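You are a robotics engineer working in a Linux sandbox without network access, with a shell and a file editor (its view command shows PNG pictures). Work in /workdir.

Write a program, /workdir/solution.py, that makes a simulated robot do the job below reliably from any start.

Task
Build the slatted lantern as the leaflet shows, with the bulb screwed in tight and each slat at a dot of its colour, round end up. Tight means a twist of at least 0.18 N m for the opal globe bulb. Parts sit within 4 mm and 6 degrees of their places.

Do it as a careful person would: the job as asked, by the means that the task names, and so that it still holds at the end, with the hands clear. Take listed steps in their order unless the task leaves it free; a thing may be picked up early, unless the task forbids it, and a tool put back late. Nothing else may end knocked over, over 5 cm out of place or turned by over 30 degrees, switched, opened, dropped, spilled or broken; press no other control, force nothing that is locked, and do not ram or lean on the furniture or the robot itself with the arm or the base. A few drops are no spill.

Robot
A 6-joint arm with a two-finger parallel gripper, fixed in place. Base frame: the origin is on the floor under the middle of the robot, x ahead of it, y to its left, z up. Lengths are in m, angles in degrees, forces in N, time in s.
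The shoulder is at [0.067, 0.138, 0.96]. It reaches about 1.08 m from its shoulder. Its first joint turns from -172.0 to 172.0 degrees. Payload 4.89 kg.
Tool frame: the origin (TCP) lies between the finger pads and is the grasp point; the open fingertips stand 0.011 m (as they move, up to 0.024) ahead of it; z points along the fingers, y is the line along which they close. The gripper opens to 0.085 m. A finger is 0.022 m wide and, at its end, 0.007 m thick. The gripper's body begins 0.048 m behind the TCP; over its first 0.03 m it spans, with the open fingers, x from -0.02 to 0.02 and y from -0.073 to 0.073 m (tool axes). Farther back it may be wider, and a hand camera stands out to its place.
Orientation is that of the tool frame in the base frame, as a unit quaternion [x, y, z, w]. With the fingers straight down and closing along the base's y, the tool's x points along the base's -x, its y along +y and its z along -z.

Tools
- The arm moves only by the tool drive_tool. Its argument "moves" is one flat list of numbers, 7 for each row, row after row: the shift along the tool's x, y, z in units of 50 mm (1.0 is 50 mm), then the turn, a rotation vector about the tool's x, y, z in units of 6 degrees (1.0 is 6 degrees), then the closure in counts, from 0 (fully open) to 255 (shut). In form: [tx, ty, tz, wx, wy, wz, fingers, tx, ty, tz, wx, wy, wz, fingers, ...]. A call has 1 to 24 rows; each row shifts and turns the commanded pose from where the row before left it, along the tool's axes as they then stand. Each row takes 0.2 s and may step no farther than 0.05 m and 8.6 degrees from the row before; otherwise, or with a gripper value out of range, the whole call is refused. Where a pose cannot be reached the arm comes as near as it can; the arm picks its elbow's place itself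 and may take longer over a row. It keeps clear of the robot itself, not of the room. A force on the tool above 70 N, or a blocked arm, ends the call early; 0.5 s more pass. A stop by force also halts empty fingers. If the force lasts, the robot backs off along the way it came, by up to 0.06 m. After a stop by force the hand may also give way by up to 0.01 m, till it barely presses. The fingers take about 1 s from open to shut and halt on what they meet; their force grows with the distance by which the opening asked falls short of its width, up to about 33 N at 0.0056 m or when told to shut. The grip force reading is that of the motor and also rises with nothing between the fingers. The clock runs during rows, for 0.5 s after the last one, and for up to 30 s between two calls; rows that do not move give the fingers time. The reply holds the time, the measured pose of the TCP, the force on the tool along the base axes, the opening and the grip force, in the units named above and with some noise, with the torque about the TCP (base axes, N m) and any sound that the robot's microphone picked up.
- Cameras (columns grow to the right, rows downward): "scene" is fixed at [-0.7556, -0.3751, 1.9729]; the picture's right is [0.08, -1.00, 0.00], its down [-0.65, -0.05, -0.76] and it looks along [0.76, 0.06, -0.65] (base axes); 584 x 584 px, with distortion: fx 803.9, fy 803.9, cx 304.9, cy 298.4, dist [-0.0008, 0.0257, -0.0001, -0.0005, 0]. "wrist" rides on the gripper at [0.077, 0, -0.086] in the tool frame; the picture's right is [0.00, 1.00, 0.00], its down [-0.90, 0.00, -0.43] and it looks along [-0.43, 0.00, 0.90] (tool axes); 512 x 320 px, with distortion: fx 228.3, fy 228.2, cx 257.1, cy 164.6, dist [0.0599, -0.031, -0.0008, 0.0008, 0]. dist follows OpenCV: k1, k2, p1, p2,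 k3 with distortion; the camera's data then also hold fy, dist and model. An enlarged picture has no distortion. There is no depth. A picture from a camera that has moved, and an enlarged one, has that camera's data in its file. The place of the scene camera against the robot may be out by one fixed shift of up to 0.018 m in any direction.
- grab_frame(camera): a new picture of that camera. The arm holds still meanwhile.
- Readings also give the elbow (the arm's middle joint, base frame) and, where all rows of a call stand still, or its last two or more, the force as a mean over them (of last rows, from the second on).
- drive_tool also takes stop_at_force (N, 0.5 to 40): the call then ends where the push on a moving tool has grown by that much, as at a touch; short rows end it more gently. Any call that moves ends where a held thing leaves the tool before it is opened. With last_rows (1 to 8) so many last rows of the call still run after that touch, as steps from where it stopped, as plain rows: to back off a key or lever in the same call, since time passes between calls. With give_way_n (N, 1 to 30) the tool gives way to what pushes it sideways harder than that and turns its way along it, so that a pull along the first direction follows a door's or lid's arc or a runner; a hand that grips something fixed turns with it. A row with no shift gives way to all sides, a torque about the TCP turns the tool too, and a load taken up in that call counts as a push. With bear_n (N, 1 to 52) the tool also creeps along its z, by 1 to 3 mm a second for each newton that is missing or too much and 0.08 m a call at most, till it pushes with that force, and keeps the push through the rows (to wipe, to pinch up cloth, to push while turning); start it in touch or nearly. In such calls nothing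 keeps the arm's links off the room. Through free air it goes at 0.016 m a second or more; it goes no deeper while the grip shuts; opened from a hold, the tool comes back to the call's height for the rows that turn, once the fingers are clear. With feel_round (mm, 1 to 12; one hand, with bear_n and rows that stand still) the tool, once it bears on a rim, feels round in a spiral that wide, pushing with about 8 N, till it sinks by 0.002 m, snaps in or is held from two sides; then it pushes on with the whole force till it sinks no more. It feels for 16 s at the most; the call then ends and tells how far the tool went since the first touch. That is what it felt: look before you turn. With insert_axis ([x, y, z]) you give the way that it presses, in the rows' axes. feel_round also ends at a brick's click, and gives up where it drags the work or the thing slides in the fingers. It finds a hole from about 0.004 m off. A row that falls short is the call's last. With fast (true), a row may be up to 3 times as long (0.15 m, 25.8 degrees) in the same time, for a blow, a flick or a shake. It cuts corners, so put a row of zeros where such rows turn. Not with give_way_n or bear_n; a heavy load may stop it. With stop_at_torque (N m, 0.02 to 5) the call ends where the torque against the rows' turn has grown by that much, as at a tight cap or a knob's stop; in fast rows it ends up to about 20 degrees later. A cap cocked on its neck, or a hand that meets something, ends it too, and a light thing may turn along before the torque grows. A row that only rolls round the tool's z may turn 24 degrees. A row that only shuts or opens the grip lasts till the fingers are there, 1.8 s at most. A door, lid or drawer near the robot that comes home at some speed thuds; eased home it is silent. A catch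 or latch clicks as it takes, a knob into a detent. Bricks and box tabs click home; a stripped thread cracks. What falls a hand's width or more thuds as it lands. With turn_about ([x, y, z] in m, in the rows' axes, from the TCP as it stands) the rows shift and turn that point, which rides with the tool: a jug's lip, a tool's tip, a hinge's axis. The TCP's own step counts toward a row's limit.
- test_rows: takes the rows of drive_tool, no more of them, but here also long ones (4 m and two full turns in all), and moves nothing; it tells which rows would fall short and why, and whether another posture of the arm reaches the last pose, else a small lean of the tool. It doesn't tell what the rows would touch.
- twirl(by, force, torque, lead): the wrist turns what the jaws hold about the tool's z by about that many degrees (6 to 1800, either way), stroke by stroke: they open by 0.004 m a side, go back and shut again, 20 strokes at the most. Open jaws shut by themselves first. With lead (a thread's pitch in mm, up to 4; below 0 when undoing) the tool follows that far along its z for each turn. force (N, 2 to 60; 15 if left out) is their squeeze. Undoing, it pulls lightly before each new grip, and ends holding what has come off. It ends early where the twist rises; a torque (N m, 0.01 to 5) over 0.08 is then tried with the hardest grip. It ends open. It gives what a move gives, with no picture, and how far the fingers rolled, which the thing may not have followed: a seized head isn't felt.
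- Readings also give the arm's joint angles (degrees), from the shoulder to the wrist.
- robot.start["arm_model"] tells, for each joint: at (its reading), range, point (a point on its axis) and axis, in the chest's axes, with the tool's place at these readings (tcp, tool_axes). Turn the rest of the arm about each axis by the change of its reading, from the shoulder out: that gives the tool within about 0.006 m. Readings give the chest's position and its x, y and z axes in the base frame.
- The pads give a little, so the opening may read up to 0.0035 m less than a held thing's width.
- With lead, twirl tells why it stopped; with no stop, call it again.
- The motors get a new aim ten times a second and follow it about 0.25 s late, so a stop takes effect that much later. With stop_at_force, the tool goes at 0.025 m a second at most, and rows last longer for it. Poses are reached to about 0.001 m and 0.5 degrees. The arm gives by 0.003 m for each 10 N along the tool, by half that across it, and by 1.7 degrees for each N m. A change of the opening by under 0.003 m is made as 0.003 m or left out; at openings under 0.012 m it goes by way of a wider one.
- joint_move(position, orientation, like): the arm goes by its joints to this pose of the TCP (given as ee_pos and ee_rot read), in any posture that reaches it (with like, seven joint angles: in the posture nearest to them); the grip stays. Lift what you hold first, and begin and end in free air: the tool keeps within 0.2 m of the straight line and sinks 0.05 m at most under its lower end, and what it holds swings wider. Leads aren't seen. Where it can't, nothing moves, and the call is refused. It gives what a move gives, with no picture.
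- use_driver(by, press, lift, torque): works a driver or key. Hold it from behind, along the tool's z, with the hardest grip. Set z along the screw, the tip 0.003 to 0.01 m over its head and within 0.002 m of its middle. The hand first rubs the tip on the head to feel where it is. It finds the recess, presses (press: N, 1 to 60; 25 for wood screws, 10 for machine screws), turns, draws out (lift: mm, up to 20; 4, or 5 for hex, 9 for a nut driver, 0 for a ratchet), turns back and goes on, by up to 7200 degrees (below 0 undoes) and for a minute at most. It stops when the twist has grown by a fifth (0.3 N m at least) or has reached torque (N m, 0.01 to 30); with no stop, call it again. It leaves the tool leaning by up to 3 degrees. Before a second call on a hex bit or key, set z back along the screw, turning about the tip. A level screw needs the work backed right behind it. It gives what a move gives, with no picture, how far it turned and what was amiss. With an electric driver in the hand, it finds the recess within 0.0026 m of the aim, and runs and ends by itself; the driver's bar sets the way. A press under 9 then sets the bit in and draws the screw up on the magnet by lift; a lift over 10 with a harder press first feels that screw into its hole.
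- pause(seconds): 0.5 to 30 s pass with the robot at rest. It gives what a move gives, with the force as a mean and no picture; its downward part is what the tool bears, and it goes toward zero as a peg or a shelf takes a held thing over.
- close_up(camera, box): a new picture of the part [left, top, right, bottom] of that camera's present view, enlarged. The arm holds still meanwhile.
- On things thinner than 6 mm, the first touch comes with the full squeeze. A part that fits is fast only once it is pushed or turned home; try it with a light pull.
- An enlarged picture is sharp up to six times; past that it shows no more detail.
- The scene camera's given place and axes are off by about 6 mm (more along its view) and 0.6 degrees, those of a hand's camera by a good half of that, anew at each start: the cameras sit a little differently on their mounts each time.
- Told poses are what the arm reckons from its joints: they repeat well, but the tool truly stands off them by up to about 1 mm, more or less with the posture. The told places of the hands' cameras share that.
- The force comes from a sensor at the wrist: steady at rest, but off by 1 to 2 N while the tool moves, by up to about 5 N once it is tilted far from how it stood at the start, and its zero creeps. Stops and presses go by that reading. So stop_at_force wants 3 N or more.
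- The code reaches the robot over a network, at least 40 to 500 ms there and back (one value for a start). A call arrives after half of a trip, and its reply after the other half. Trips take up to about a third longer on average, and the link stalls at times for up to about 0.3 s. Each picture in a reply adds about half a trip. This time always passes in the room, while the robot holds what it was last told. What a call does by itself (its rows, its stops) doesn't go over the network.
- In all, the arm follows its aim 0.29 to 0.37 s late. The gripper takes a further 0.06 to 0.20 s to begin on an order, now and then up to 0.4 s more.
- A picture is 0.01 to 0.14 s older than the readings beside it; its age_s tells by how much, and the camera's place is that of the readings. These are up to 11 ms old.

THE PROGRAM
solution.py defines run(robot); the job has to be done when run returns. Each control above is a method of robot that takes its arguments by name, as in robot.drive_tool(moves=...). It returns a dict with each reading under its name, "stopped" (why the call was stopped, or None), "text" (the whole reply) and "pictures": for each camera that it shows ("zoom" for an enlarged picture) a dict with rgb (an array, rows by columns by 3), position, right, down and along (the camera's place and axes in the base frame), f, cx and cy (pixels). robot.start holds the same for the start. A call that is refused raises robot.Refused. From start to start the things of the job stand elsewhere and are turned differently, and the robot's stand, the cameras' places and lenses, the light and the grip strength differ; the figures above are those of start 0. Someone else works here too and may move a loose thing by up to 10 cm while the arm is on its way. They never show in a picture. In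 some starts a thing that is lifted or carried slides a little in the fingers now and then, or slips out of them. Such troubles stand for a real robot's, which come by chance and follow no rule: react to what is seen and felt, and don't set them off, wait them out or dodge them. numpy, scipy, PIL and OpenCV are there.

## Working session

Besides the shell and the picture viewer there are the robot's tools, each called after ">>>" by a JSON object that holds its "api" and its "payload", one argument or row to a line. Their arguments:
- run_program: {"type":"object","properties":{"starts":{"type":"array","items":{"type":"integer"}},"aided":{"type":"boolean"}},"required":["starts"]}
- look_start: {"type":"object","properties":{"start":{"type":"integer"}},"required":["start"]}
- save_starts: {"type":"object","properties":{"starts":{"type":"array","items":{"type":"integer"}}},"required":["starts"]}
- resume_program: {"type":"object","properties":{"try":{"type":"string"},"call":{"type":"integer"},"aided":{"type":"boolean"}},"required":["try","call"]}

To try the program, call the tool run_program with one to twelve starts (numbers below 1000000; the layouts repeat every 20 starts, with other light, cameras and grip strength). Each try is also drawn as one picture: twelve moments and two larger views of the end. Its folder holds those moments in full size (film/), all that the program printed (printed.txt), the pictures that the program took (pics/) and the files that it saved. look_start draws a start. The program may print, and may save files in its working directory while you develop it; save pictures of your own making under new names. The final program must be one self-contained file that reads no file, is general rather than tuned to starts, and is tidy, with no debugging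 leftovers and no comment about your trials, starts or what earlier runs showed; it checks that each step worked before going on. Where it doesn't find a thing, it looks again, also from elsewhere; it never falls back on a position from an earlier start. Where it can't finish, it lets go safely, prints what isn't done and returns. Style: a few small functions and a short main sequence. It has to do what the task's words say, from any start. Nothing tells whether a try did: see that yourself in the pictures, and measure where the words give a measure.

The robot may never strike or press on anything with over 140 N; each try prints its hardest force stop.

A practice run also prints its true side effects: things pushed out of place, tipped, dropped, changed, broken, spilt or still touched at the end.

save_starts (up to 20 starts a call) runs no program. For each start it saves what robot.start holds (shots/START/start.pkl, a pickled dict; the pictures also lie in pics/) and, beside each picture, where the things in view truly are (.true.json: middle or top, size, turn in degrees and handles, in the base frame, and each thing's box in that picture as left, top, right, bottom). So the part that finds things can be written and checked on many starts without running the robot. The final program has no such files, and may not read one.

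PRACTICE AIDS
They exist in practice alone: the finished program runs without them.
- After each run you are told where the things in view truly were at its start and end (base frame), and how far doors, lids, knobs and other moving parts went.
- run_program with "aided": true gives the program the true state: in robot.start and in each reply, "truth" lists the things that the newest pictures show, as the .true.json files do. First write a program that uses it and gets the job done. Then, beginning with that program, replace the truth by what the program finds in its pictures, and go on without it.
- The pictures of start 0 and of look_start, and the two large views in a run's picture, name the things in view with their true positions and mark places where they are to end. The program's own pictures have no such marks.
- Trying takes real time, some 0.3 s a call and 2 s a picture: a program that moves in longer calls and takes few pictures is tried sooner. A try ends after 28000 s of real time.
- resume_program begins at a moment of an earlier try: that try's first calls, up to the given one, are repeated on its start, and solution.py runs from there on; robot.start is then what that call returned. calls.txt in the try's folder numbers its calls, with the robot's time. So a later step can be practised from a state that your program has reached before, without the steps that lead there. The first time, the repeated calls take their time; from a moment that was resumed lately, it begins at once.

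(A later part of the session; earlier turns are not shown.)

View /tmp/m0.png

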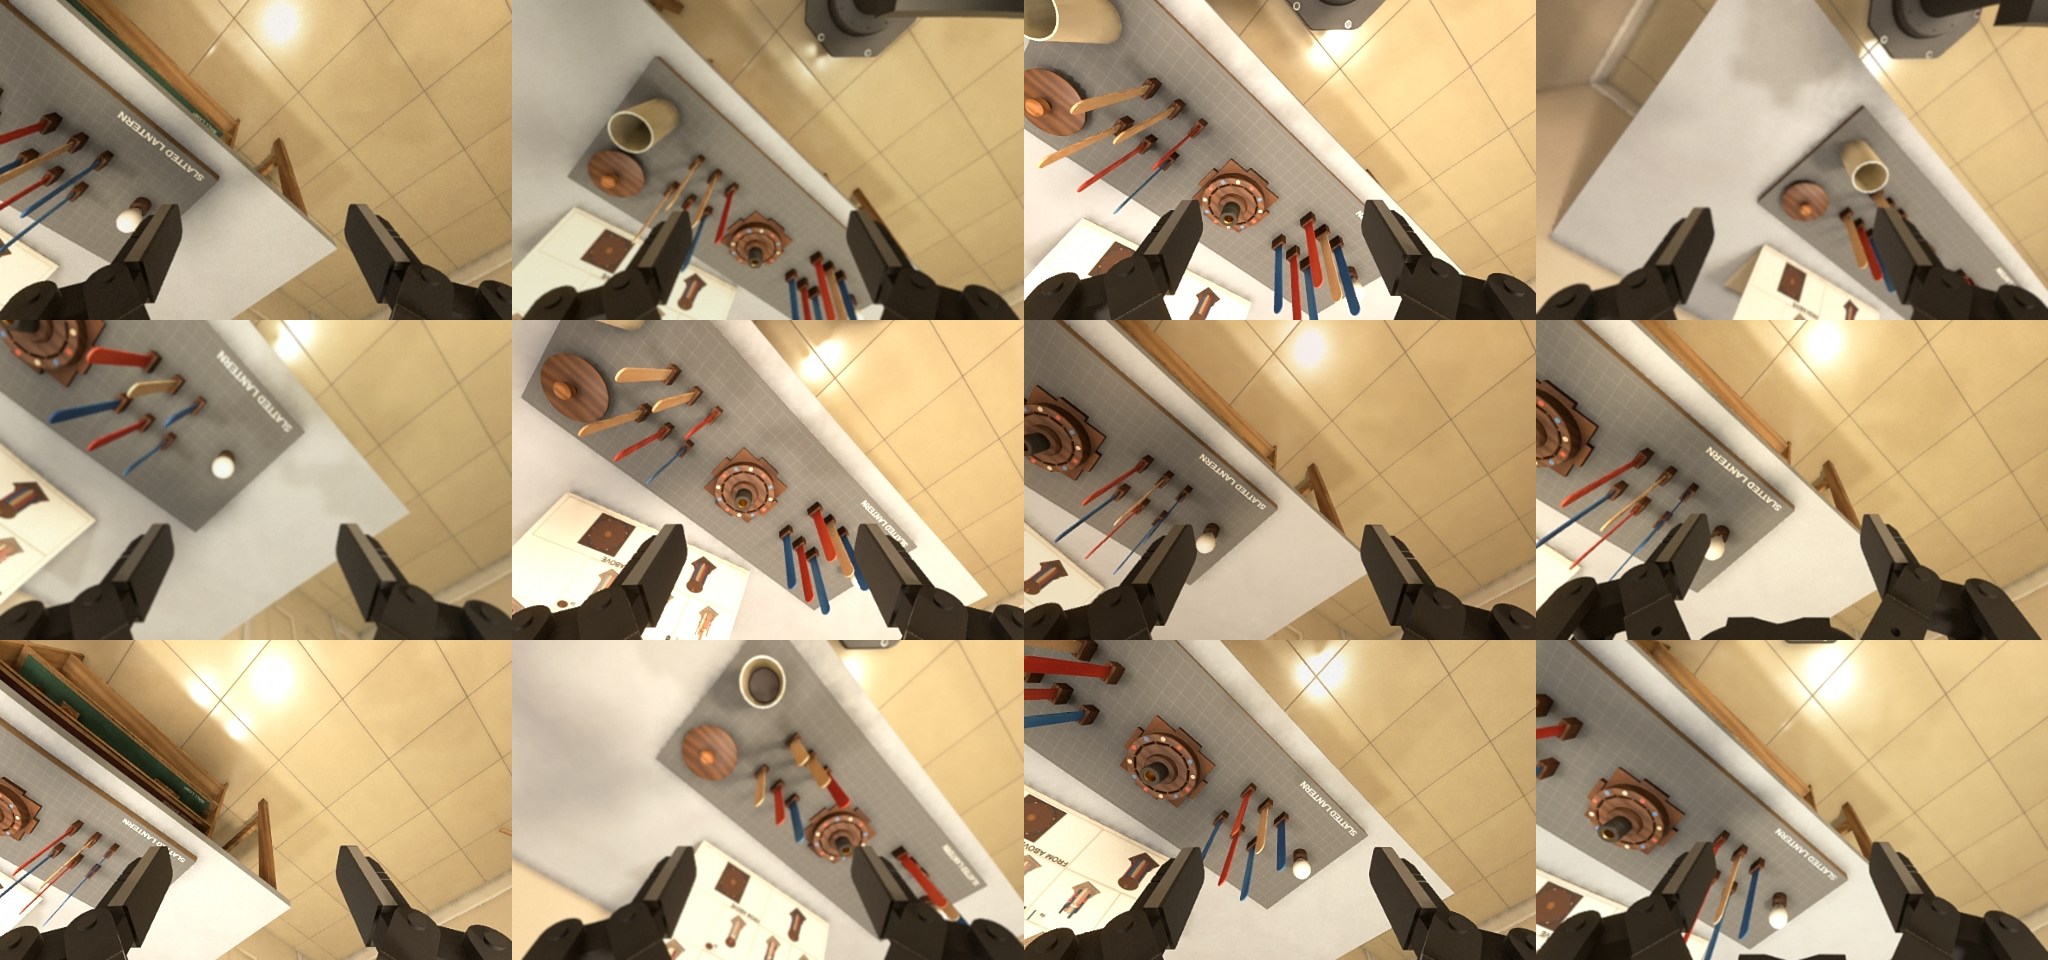

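```bash
mkdir -p /workdir/dev; cd /workdir; cat > dev/base.py <<'E'
import numpy as np, cv2, pickle
from scipy.spatial.transform import Rotation as Rot
np.set_printoptions(precision=4,suppress=True,linewidth=200)
def down(yaw,pitch=0):
    """tool pointing down, camera looking along heading yaw (deg)"""
    return Rot.from_euler('z',yaw,degrees=True)*Rot.from_quat([0,1,0,0])*Rot.from_euler('y',pitch,degrees=True)
class Arm:
    def __init__(s,robot):
        s.r=robot; s.last=robot.start; s.grip=0; s.n=0
    @property
    def p(s): return np.array(s.last['ee_pos'],float)
    @property
    def R(s): return Rot.from_quat(s.last['ee_rot'])
    def rows(s,p,R,step=0.045,p0=None,R0=None):
        p0=s.p if p0 is None else p0; R0=s.R if R0 is None else R0
        rv=(R0.inv()*R).as_rotvec()
        n=int(max(1,np.ceil(np.linalg.norm(p-p0)/step),np.ceil(np.degrees(np.linalg.norm(rv))/8.3)))
        out=[]
        for i in range(n):
            Ri=R0*Rot.from_rotvec(rv*i/n)
            out.append([*(Ri.inv().apply((p-p0)/n)/0.05),*(np.degrees(rv)/n/6),s.grip])
        return out
    def drive(s,rows,**k):
        for i in range(0,len(rows),24):
            s.last=s.r.drive_tool(moves=[float(x) for r in rows[i:i+24] for x in r],**k)
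            if s.last['stopped']: print('stopped',s.last['stopped']); break
        return s.last
    def go(s,p,R=None,step=0.045,**k):
        p=np.array(p,float); R=s.R if R is None else R
        return s.drive(s.rows(p,R,step),**k)
    def fingers(s,g,n=1):
        s.grip=g
        return s.drive([[0,0,0,0,0,0,g]]*n)
    def save(s,rep,name):
        pickle.dump(rep,open(name+'.pkl','wb'))
        for c,p in rep['pictures'].items():
            cv2.imwrite(f'{name}_{c}.png',p['rgb'][:,:,::-1])
    def show(s,tag=''):
        l=s.last
        print(tag,'t',l['time_s'],'p',s.p,'F',l['contact_force'],'M',l['moment'],'w',l['gripper_width'],l['grip_force'],l['stopped'],list(l.get('pictures',{})))
def mat(robot):
    t=robot.start['truth']
    t=t['things'] if isinstance(t,dict) else t
    c=np.mean([x['centre'] for x in t if 'slat' in x['name']],0)
    return c
U=np.array([1,-1,0])/2**.5; V=np.array([1,1,0])/2**.5
E
cat dev/base.py > solution.py; cat >> solution.py <<'E'
def run(robot):
    a=Arm(robot)
    print(robot.start['truth'])
    c=np.array([0.572,-0.388,0.0])
    P=lambda u,v,z: c+U*u+V*v+[0,0,z]
    a.go(P(0.0,0,1.08),down(-45)); a.show(); print(a.last['text'])
    a.save(robot.grab_frame(camera='wrist'),'a')
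    a.go(P(0.12,0,1.05),down(-45,-25)); a.show()
    r=robot.grab_frame(camera='wrist'); a.save(r,'b'); print(r['text'])
    r=robot.close_up(camera='wrist',box=[128,60,384,260]); a.save(r,'b2'); print(r['text'],{k:v for k,v in r['pictures']['zoom'].items() if k!='rgb'},r['pictures']['zoom']['rgb'].shape)
    a.save(robot.close_up(camera='scene',box=[40,120,280,360]),'s1')
    a.save(robot.close_up(camera='scene',box=[175,300,280,405]),'s2')
    a.go(P(0.0,0,1.0),down(-45)); a.show()
    a.go(P(0.035,0,0.90),down(-45)); a.show()
    a.save(robot.grab_frame(camera='wrist'),'c')
    r=robot.close_up(camera='wrist',box=[176,60,336,220]); a.save(r,'c2');print(r['pictures']['zoom']['rgb'].shape)
    a.go(P(0.0,0,1.0),down(-45)); a.show()
E
```

```text
(no output)
```

>>> {"api": "run_program", "payload": {
  "starts": [1],
  "aided": true
}}

```text
start 1: the program ran to its end; ended at 8 s after 12 calls; force stops 0; side effects: none; picture: runs/003_start1/film.png
truly, at the start (base frame, m): diffuser tube middle [0.307, -0.562, 0.809], turned -135.0 degrees; red slat middle [0.722, -0.295, 0.834], turned -45.0 degrees; plain slat middle [0.422, -0.481, 0.834], turned -45.0 degrees; blue slat middle [0.692, -0.324, 0.834], turned -45.0 degrees; red slat middle [0.452, -0.452, 0.834], turned -45.0 degrees; plain slat middle [0.393, -0.511, 0.834], turned -45.0 degrees; blue slat middle [0.752, -0.265, 0.834], turned -45.0 degrees; red slat middle [0.636, -0.268, 0.834], turned -45.0 degrees; plain slat middle [0.449, -0.568, 0.834], turned -45.0 degrees; blue slat middle [0.509, -0.508, 0.834], turned -45.0 degrees; red slat middle [0.479, -0.538, 0.834], turned -45.0 degrees; plain slat middle [0.666, -0.238, 0.834], turned -45.0 degrees; blue slat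 middle [0.695, -0.208, 0.834], turned -45.0 degrees; lantern lid middle [0.414, -0.659, 0.782], turned -135.0 degrees; opal globe bulb middle [0.784, -0.17, 0.791], turned -135.0 degrees; lantern foot middle [0.59, -0.406, 0.791], turned -135.0 degrees
truly, at the end (base frame, m): diffuser tube middle [0.307, -0.562, 0.809], turned -135.0 degrees; red slat middle [0.722, -0.295, 0.834], turned -45.0 degrees; plain slat middle [0.422, -0.481, 0.834], turned -45.0 degrees; blue slat middle [0.692, -0.324, 0.834], turned -45.0 degrees; red slat middle [0.452, -0.452, 0.834], turned -45.0 degrees; plain slat middle [0.393, -0.511, 0.834], turned -45.0 degrees; blue slat middle [0.752, -0.265, 0.834], turned -45.0 degrees; red slat middle [0.636, -0.268, 0.834], turned -45.0 degrees; plain slat middle [0.449, -0.568, 0.834], turned -45.0 degrees; blue slat middle [0.509, -0.508, 0.834], turned -45.0 degrees; red slat middle [0.479, -0.538, 0.834], turned -45.0 degrees; plain slat middle [0.666, -0.238, 0.834], turned -45.0 degrees; blue slat middle [0.695, -0.208, 0.834], turned -45.0 degrees; lantern lid middle [0.414, -0.659, 0.782], turned -135.0 degrees; opal globe bulb middle [0.784, -0.17, 0.791], turned -135.0 degrees; lantern foot middle [0.59, -0.406, 0.791], turned -135.0 degrees
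.636, -0.268, 0.834], 'size': [0.018, 0.002, 0.15], 'yaw': -45.0, 'tilt': 0, 'foot_top_z': [0.759, 0.909]}, {'name': 'plain slat', 'centre': [0.449, -0.568, 0.834], 'size': [0.018, 0.002, 0.15], 'yaw': -45.0, 'tilt': 0, 'foot_top_z': [0.759, 0.909]}, {'name': 'blue slat', 'centre': [0.509, -0.508, 0.834], 'size': [0.018, 0.002, 0.15], 'yaw': -45.0, 'tilt': 0, 'foot_top_z': [0.759, 0.909]}, {'name': 'red slat', 'centre': [0.479, -0.538, 0.834], 'size': [0.018, 0.002, 0.15], 'yaw': -45.0, 'tilt': 0, 'foot_top_z': [0.759, 0.909]}, {'name': 'plain slat', 'centre': [0.666, -0.238, 0.834], 'size': [0.018, 0.002, 0.15], 'yaw': -45.0, 'tilt': 0, 'foot_top_z': [0.759, 0.909]}, {'name': 'blue slat', 'centre': [0.695, -0.208, 0.834], 'size': [0.018, 0.002, 0.15], 'yaw': -45.0, 'tilt': 0, 'foot_top_z': [0.759, 0.909]}, {'name': 'lantern lid', 'centre': [0.414, -0.659, 0.782], 'size': [0.098, 0.098, 0.046], 'yaw': -135.0, 'tilt': 0, 'foot_top_z': [0.759, 0.805]}, {'name': 'opal globe bulb', 'centre': [0.784, -0.17, 0.791], 'size': [0.034, 0.034, 0.064], 'yaw': -135.0, 'tilt': 0, 'foot_top_z': [0.759, 0.823]}, {'name': 'lantern foot', 'centre': [0.59, -0.406, 0.791], 'size': [0.116, 0.116, 0.065], 'yaw': -135.0, 'tilt': 0, 'foot_top_z': [0.759, 0.824]}]
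 t 2.1 p [ 0.5725 -0.387   1.0787] F [-0.1, -0.5, -0.3] M [0.07, -0.02, 0.01] w 0.0851 0.1 None []
time_s: 2.1
ee_pos: [0.5725, -0.387, 1.0787]
ee_rot: [0.382, 0.924, 0.0, -0.001]
contact_force: [-0.1, -0.5, -0.3]
moment: [0.07, -0.02, 0.01]
gripper_width: 0.0851
grip_force: 0.1
joint angles: [-49.1, 19.0, 0.0, 76.9, 95.9, 90.1, -4.2]
elbow: [0.1561, -0.1, 1.3619]
joints allow a turn about the tool's z of: [180.0, -170.0]
chest position: [0.0001, -0.0001, 0.9599]
chest axes: [[1.0, 0.0001, 0.0], [-0.0001, 1.0, 0.0], [0.0, 0.0, 1.0]]
 t 3.8 p [ 0.6565 -0.4738  1.051 ] F [0.5, -0.7, 0.7] M [0.07, 0.09, 0.01] w 0.0851 0.1 None []
taken
1.62 times; it has an f, cx and cy of its own {'position': array([ 0.5811, -0.3982,  1.0976]), 'right': array([0.7062, 0.7081, 0.0031]), 'down': array([ 0.4503, -0.4526,  0.7697]), 'along': array([ 0.5464, -0.5421, -0.6385]), 'f': 368.9, 'cx': 257.9, 'cy': 166.9, 'age_s': 0.035} (320, 512, 3)
 t 5.5 p [ 0.5729 -0.3878  0.9992] F [0.0, -0.2, 0.0] M [0.04, 0.0, -0.01] w 0.0851 0.1 None []
 t 6.9 p [ 0.5964 -0.4129  0.8991] F [-0.1, 0.2, 0.0] M [-0.03, 0.0, 0.02] w 0.0851 0.1 None []
(320, 512, 3)
 t 8.4 p [ 0.5719 -0.3875  1.0001] F [-0.1, 0.0, -0.6] M [0.02, -0.01, -0.01] w 0.0851 0.1 None []
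```

```bash
cd /workdir/runs/003_start1; ls . pics; cat calls.txt; cat > /workdir/dev/mont.py <<'E'
import sys
from PIL import Image
# usage: mont.py cols scale files...
cols=int(sys.argv[1]); sc=float(sys.argv[2]); ims=[Image.open(f).convert('RGB') for f in sys.argv[3:]]
ims=[i.resize((int(i.width*sc),int(i.height*sc)),Image.BICUBIC) for i in ims]
w=max(i.width for i in ims); h=max(i.height for i in ims)
W=Image.new('RGB',(w*cols,h*((len(ims)+cols-1)//cols)))
for k,i in enumerate(ims): W.paste(i,((k%cols)*w,(k//cols)*h))
W.save('/tmp/m.png')
E
python3 /workdir/dev/mont.py 2 1.6 b2_zoom.png  a_wrist.png c_wrist.png c2_zoom.png; cp /tmp/m.png /tmp/m0.png;  python3 /workdir/dev/mont.py 2 1.5 s1_zoom.png s2_zoom.png
```

```text
.:
a.pkl
a_wrist.png
b.pkl
b2.pkl
b2_zoom.png
b_wrist.png
c.pkl
c2.pkl
c2_zoom.png
c_wrist.png
calls.txt
film
film.png
pics
printed.txt
s1.pkl
s1_zoom.png
s2.pkl
s2_zoom.png
solution.py

pics:
000_scene.json
000_scene.png
000_wrist.json
000_wrist.png
002_wrist.json
002_wrist.png
004_wrist.json
004_wrist.png
005_zoom.json
005_zoom.png
006_zoom.json
006_zoom.png
007_zoom.json
007_zoom.png
011_wrist.json
011_wrist.png
012_zoom.json
012_zoom.png
1 2.1 s drive_tool
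2 2.2 s grab_frame
3 3.8 s drive_tool
4 3.8 s grab_frame
5 3.9 s close_up
6 4.0 s close_up
7 4.1 s close_up
8 5.5 s drive_tool
9 6.9 s drive_tool
10 6.9 s grab_frame
11 7.0 s close_up
12 8.4 s drive_tool
```

View /tmp/m0.png

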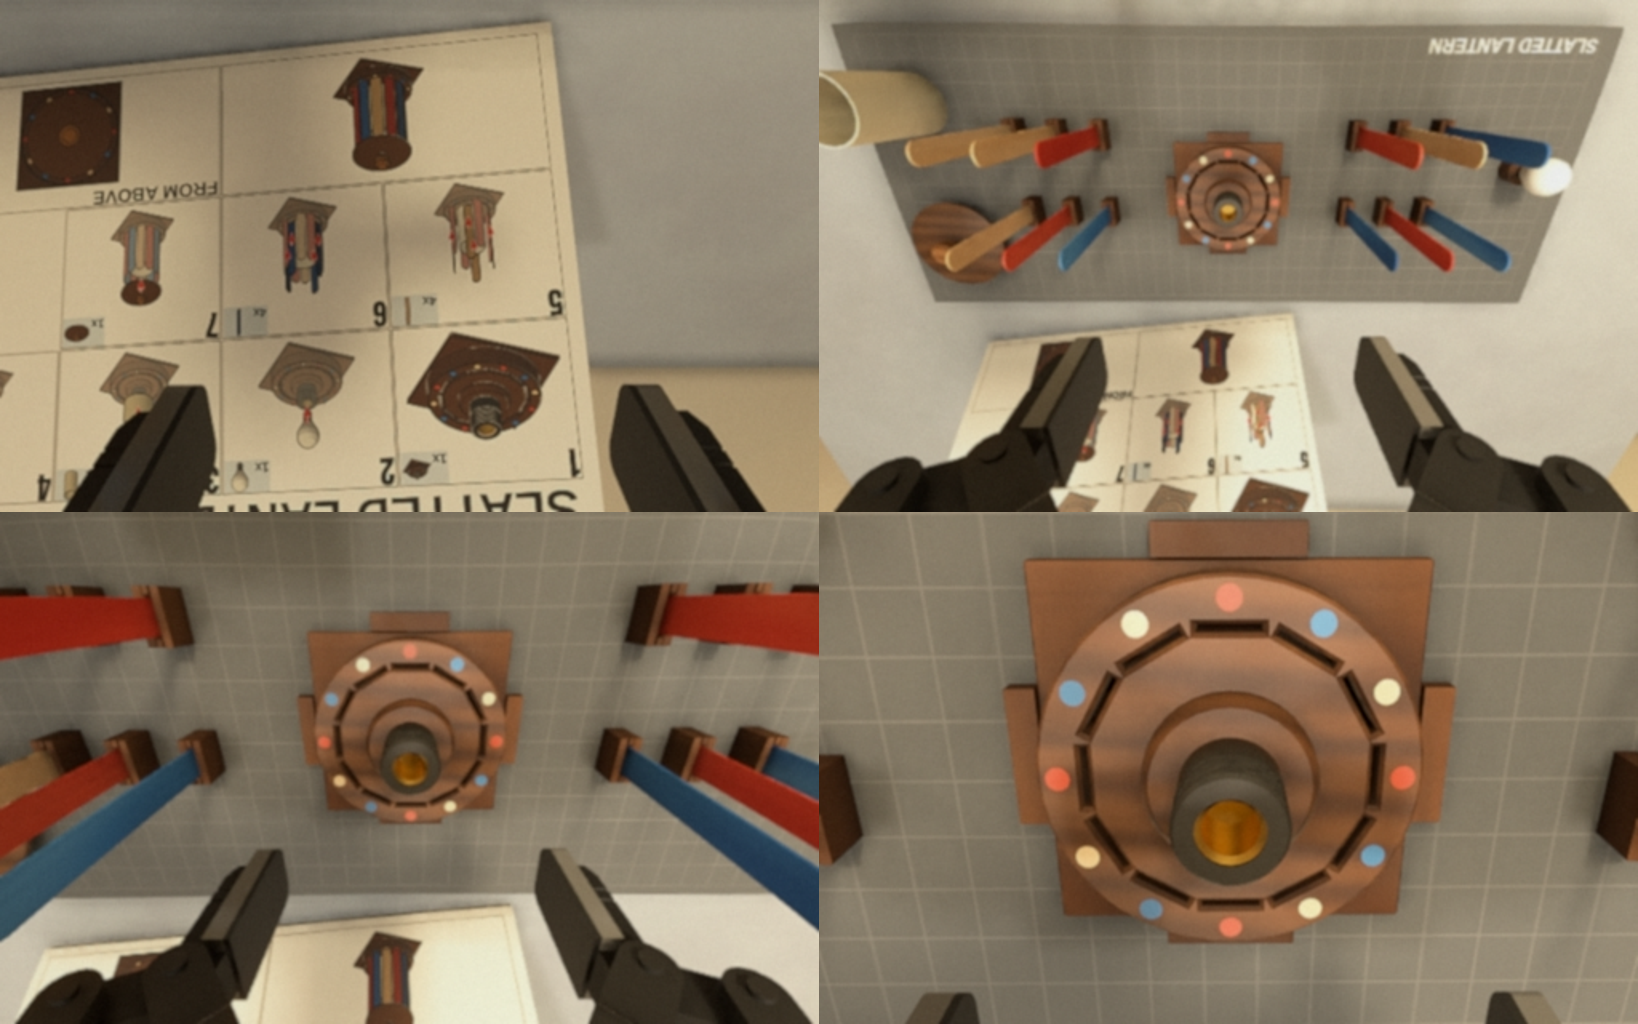

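View /tmp/m.png

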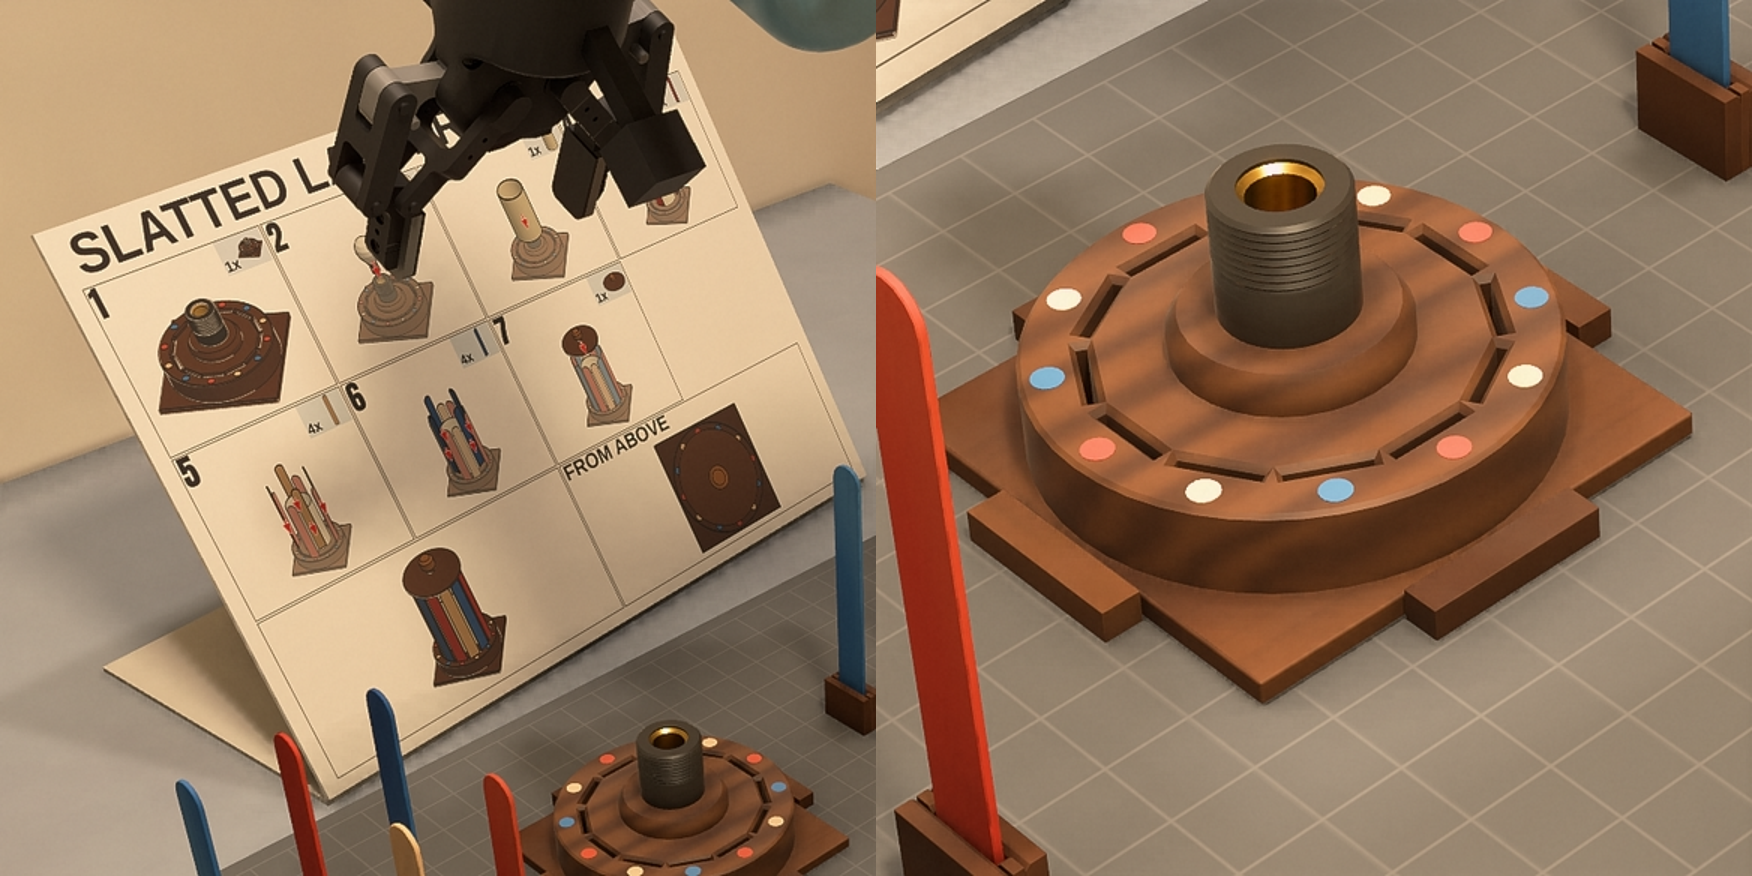

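```bash
cd /workdir; cat >> dev/base.py <<'E'
def proj(cam,P):
    d=np.atleast_2d(P)-cam['position']
    x=d@cam['right']/(d@cam['along']); y=d@cam['down']/(d@cam['along'])
    if 'dist' in cam:
        k1,k2,p1,p2,k3=cam['dist']; r2=x*x+y*y; k=1+k1*r2+k2*r2*r2+k3*r2**3
        x,y=x*k+2*p1*x*y+p2*(r2+2*x*x), y*k+p1*(r2+2*y*y)+2*p2*x*y
    return np.stack([cam['f']*x+cam['cx'],cam.get('fy',cam['f'])*y+cam['cy']],-1)
def szoom(robot,P,half=50):
    u,v=proj(robot.start['pictures']['scene'],P)[0]
    u=np.clip(u,half,584-half); v=np.clip(v,half,584-half)
    return robot.close_up(camera='scene',box=[int(u-half),int(v-half),int(u+half),int(v+half)])
E
cat dev/base.py > solution.py; cat >> solution.py <<'E'
def run(robot):
    a=Arm(robot)
    c=np.array([0.572,-0.388,0.0])
    P=lambda u,v,z: c+U*u+V*v+[0,0,z]
    for i,b in enumerate([[130,150,190,220],[165,140,245,220],[195,190,280,285],[130,250,200,320]]):
        a.save(robot.close_up(camera='scene',box=b),f'leaf{i}')
    # lid
    a.go(P(0.08,-0.304,1.05),down(-135)); a.show()
    a.fingers(130)
    a.go(P(0.08,-0.304,0.9)); a.save(robot.grab_frame(camera='wrist'),'lid0')
    a.go(P(0.08,-0.304,0.803),stop_at_force=5); a.show()
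    a.fingers(255); a.show('lid grip')
    a.go(P(0.08,-0.304,1.05)); a.show()
    a.save(robot.grab_frame(camera='wrist'),'lid1')
    a.go(P(0.0,0.1,1.08),down(-135)); a.show()
    a.save(szoom(robot,a.p,55),'lid2')
    a.go(P(0.0,0.1,1.1),down(-135,90)); a.show()
    a.save(szoom(robot,a.p,55),'lid3')
    a.go(P(0.0,0.1,1.1),down(-135,60)); a.show()
    a.save(szoom(robot,a.p,55),'lid4')
    a.go(P(0.0,0.1,1.08),down(-135)); a.show()
    a.go(P(0.08,-0.304,1.05));a.go(P(0.08,-0.304,0.82)); a.go(P(0.08,-0.304,0.80),stop_at_force=4); a.show()
    a.fingers(130); a.go(P(0.08,-0.304,1.05))
    # bulb
    a.go(P(-0.005,0.304,1.05),down(45)); a.fingers(80)
    a.save(szoom(robot,P(-0.005,0.304,0.79),50),'bulb0')
    a.go(P(-0.005,0.304,0.85)); a.go(P(-0.005,0.304,0.808),stop_at_force=5); a.show()
    for g in (140,150,160,165):
        a.fingers(g); a.show(g)
    a.save(robot.grab_frame(camera='wrist'),'bulb1')
    a.go(P(-0.005,0.304,0.87)); a.show()
    a.save(szoom(robot,P(-0.005,0.304,0.83),50),'bulb2')
    a.save(robot.grab_frame(camera='wrist'),'bulb3')
    a.go(P(-0.005,0.304,0.808),stop_at_force=4); a.show(); a.fingers(80)
    a.go(P(-0.005,0.304,1.0))
    # slat
    a.go(P(-0.04,0.214,1.0),down(-45)); a.fingers(200); a.show()
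    a.go(P(-0.04,0.214,0.94)); a.save(robot.grab_frame(camera='wrist'),'slat0')
    a.go(P(-0.04,0.214,0.912),stop_at_force=4);a.show(); a.fingers(255); a.show()
    a.save(robot.grab_frame(camera='wrist'),'slat1')
    a.go(P(-0.04,0.214,0.96),stop_at_force=15);a.show()
    a.save(robot.grab_frame(camera='wrist'),'slat2')
    a.save(szoom(robot,P(-0.04,0.214,0.80),50),'slat3')
    a.save(szoom(robot,P(-0.04,0.214,0.96),50),'slat4')
E
```

```text
(no output)
```

>>> {"api": "run_program", "payload": {
  "starts": [1]
}}

```text
start 1: the program ran to its end; ended at 68 s after 51 calls; force stops 0; side effects: sl slat11 is still touched; picture: runs/004_start1/film.png
truly, at the start (base frame, m): diffuser tube middle [0.307, -0.562, 0.809], turned -135.0 degrees; red slat middle [0.722, -0.295, 0.834], turned -45.0 degrees; plain slat middle [0.422, -0.481, 0.834], turned -45.0 degrees; blue slat middle [0.692, -0.324, 0.834], turned -45.0 degrees; red slat middle [0.452, -0.452, 0.834], turned -45.0 degrees; plain slat middle [0.393, -0.511, 0.834], turned -45.0 degrees; blue slat middle [0.752, -0.265, 0.834], turned -45.0 degrees; red slat middle [0.636, -0.268, 0.834], turned -45.0 degrees; plain slat middle [0.449, -0.568, 0.834], turned -45.0 degrees; blue slat middle [0.509, -0.508, 0.834], turned -45.0 degrees; red slat middle [0.479, -0.538, 0.834], turned -45.0 degrees; plain slat middle [0.666, -0.238, 0.834], turned -45.0 degrees; blue slat middle [0.695, -0.208, 0.834], turned -45.0 degrees; lantern lid middle [0.414, -0.659, 0.782], turned -135.0 degrees; opal globe bulb middle [0.784, -0.17, 0.791], turned -135.0 degrees; lantern foot middle [0.59, -0.406, 0.791], turned -135.0 degrees
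truly, at the end (base frame, m): diffuser tube middle [0.307, -0.562, 0.809], turned -135.0 degrees; red slat middle [0.722, -0.295, 0.834], turned -45.0 degrees; plain slat middle [0.422, -0.482, 0.834], turned -45.0 degrees; blue slat middle [0.692, -0.325, 0.834], turned -45.0 degrees; red slat middle [0.452, -0.452, 0.834], turned -45.0 degrees; plain slat middle [0.392, -0.511, 0.834], turned -45.0 degrees; blue slat middle [0.752, -0.265, 0.834], turned -45.0 degrees; red slat middle [0.636, -0.268, 0.834], turned -45.0 degrees; plain slat middle [0.449, -0.568, 0.834], turned -45.0 degrees; blue slat middle [0.508, -0.509, 0.834], turned -45.0 degrees; red slat middle [0.479, -0.538, 0.834], turned -45.0 degrees; plain slat middle [0.665, -0.238, 0.834], turned -45.0 degrees; blue slat middle [0.695, -0.208, 0.882], turned -45.0 degrees; lantern lid middle [0.416, -0.66, 0.782], turned -135.0 degrees; opal globe bulb middle [0.784, -0.17, 0.791], turned -135.0 degrees; lantern foot middle [0.59, -0.406, 0.791], turned -135.0 degrees
 t 4.7 p [ 0.4141 -0.6594  1.0501] F [-0.5, 0.6, 0.0] M [-0.08, -0.06, 0.0] w 0.0851 0.1 None []
 t 12.7 p [ 0.4131 -0.6604  0.804 ] F [0.7, 0.7, 3.6] M [0.0, 0.05, 0.02] w 0.0416 0.5 None []
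lid grip t 14.4 p [ 0.4126 -0.6606  0.8063] F [-0.8, 1.1, 7.4] M [-0.1, 0.04, 0.02] w 0.0238 29.3 None []
stopped stopped in row 6: the held thing left the tool; the commanded pose is now the measured one
 t 16.4 p [ 0.4148 -0.6592  1.0416] F [0.3, -0.1, 0.2] M [0.02, 0.05, -0.01] w 0.0 24.2 stopped in row 6: the held thing left the tool; the commanded pose is now the measured one []
 t 19.2 p [ 0.6427 -0.3173  1.0799] F [-0.2, -0.5, 0.1] M [0.07, -0.05, 0.0] w 0.0 23.6 None []
 t 22.4 p [ 0.6429 -0.3178  1.1006] F [0.9, -1.3, 4.5] M [-0.53, 0.42, 0.2] w 0.0 23.4 None []
 t 24.1 p [ 0.643  -0.3167  1.099 ] F [1.8, -1.1, 3.5] M [-0.32, 0.45, 0.25] w 0.0 23.8 None []
 t 26.6 p [ 0.6418 -0.3178  1.0812] F [0.4, -0.1, -0.1] M [0.02, 0.07, 0.0] w 0.0 23.9 None []
stopped stopped in row 1: the force on the tool changed by as much as was asked; the commanded pose now lies on the row's line, as far along as the tool got
 t 32.4 p [ 0.4142 -0.6604  0.8303] F [0.4, 1.3, 4.0] M [0.08, 0.09, 0.01] w 0.0 19.6 stopped in row 1: the force on the tool changed by as much as was asked; the commanded pose now lies on the row's line, as far along as the tool got []
 t 43.1 p [ 0.6097 -0.3961  1.0298] F [0.1, -0.2, 0.2] M [0.02, 0.02, 0.01] w 0.0587 0.0 None []
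140 t 44.5 p [ 0.6096 -0.3962  1.0298] F [-0.3, 0.3, 0.3] M [-0.05, -0.05, 0.01] w 0.0389 0.0 None []
150 t 46.1 p [ 0.6096 -0.3962  1.0298] F [-0.3, 0.1, 0.3] M [-0.03, -0.04, 0.01] w 0.0347 0.1 None []
160 t 47.1 p [ 0.6096 -0.3962  1.0298] F [-0.4, 0.3, 0.2] M [-0.05, -0.07, 0.0] w 0.032 0.0 None []
165 t 48.7 p [ 0.6097 -0.3962  1.0298] F [-0.2, 0.2, 0.2] M [-0.04, -0.04, 0.0] w 0.0287 0.0 None []
 t 49.7 p [ 0.6144 -0.3899  1.0253] F [-0.1, -0.2, 0.5] M [0.02, -0.01, 0.0] w 0.0287 0.1 None []
 t 51.1 p [ 0.6189 -0.3836  1.018 ] F [0.3, -0.2, 0.5] M [0.02, 0.05, 0.01] w 0.0287 0.0 None []
 t 60.1 p [ 0.6955 -0.2089  0.9999] F [0.1, -0.7, 0.3] M [0.09, 0.03, 0.0] w 0.0188 0.0 None []
 t 63.1 p [ 0.695  -0.2084  0.912 ] F [0.3, 0.3, 0.4] M [-0.05, 0.05, 0.0] w 0.0188 0.1 None []
 t 64.5 p [ 0.695  -0.2085  0.912 ] F [0.1, -0.1, 0.1] M [-0.04, 0.07, 0.0] w 0.002 23.2 None []
 t 67.2 p [ 0.6947 -0.2084  0.96  ] F [-0.1, 0.3, -0.2] M [-0.03, -0.01, -0.02] w 0.002 23.7 None []
```

```bash
cd /workdir/runs/004_start1; python3 /workdir/dev/mont.py 4 0.85 leaf?_zoom.png lid0_wrist.png lid1_wrist.png slat0_wrist.png slat2_wrist.png bulb0_zoom.png slat3_zoom.png slat4_zoom.png lid3_zoom.png
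```

```text
(no output)
```

View /tmp/m.png

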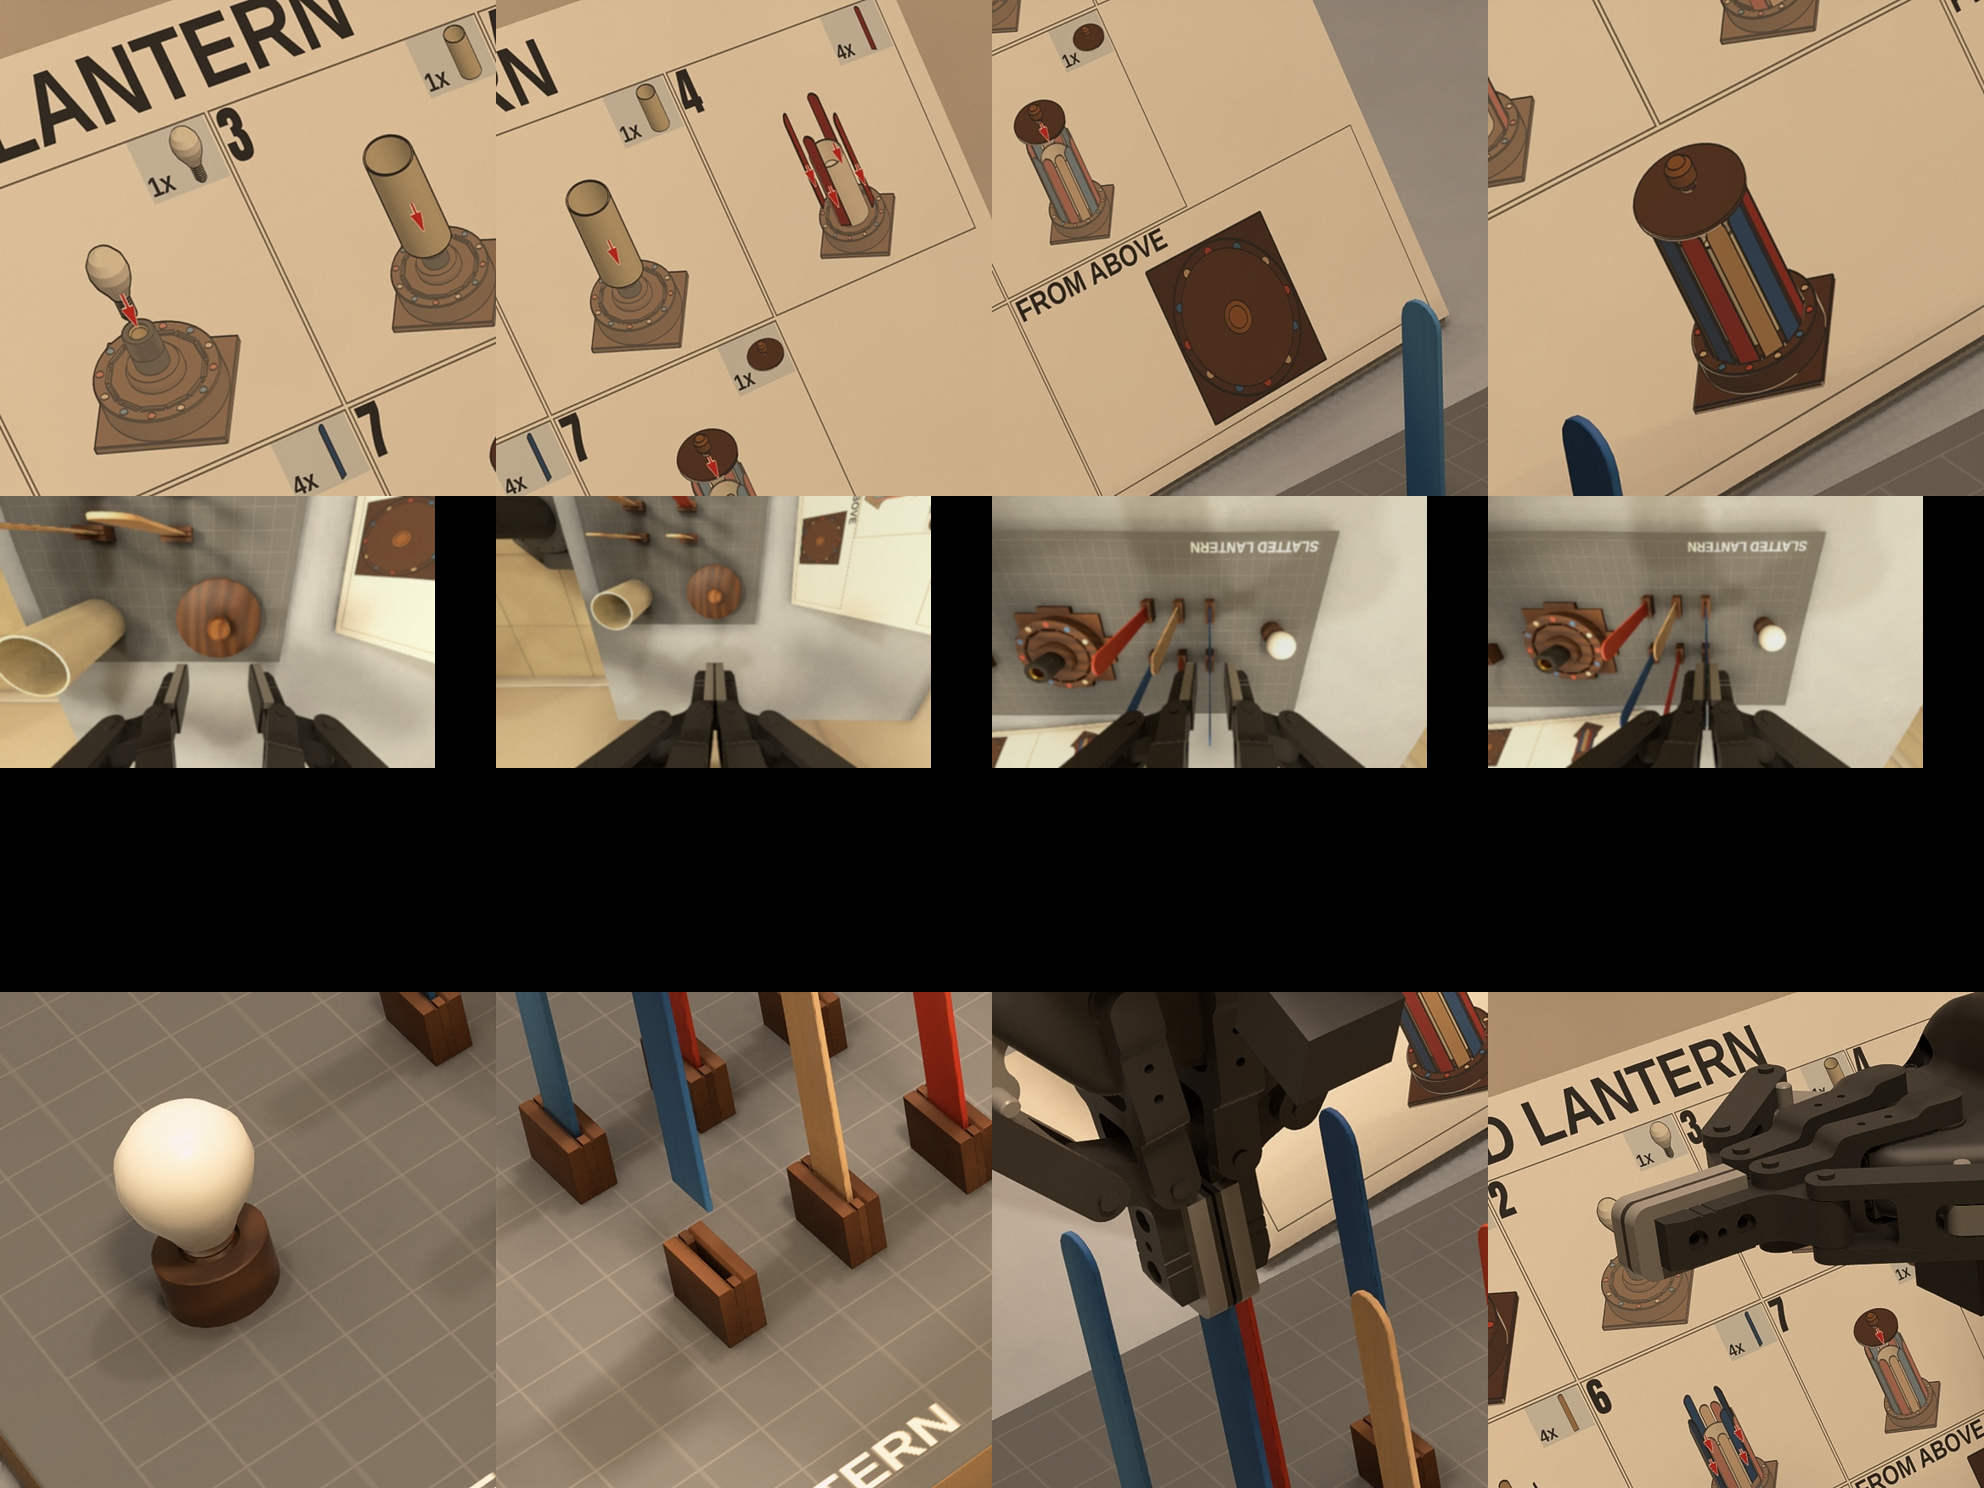

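```bash
cd /workdir/runs/004_start1; ls film; head -30 calls.txt | tr '\n' ';'; python3 -c "
from PIL import Image
print(Image.open('film.png').size, Image.open('film/'+sorted(__import__('os').listdir('film'))[0]).size)"
```

```text
00_0s.png
01_6s.png
02_13s.png
03_19s.png
04_24s.png
05_29s.png
06_42s.png
07_47s.png
08_52s.png
09_59s.png
10_64s.png
11_68s.png
1 0.1 s close_up;2 0.2 s close_up;3 0.3 s close_up;4 0.4 s close_up;5 4.7 s drive_tool;6 6.4 s drive_tool;7 8.0 s drive_tool;8 8.0 s grab_frame;9 12.7 s drive_tool;10 14.4 s drive_tool;11 16.4 s drive_tool;12 16.4 s grab_frame;13 19.2 s drive_tool;14 19.3 s close_up;15 22.4 s drive_tool;16 22.5 s close_up;17 24.1 s drive_tool;18 24.2 s close_up;19 26.6 s drive_tool;20 29.4 s drive_tool;21 31.3 s drive_tool;22 32.4 s drive_tool;23 34.3 s drive_tool;24 36.1 s drive_tool;25 39.2 s drive_tool;26 40.5 s drive_tool;27 40.6 s close_up;28 41.6 s drive_tool;29 43.1 s drive_tool;30 44.5 s drive_tool;(1280, 1000) (640, 400)
```

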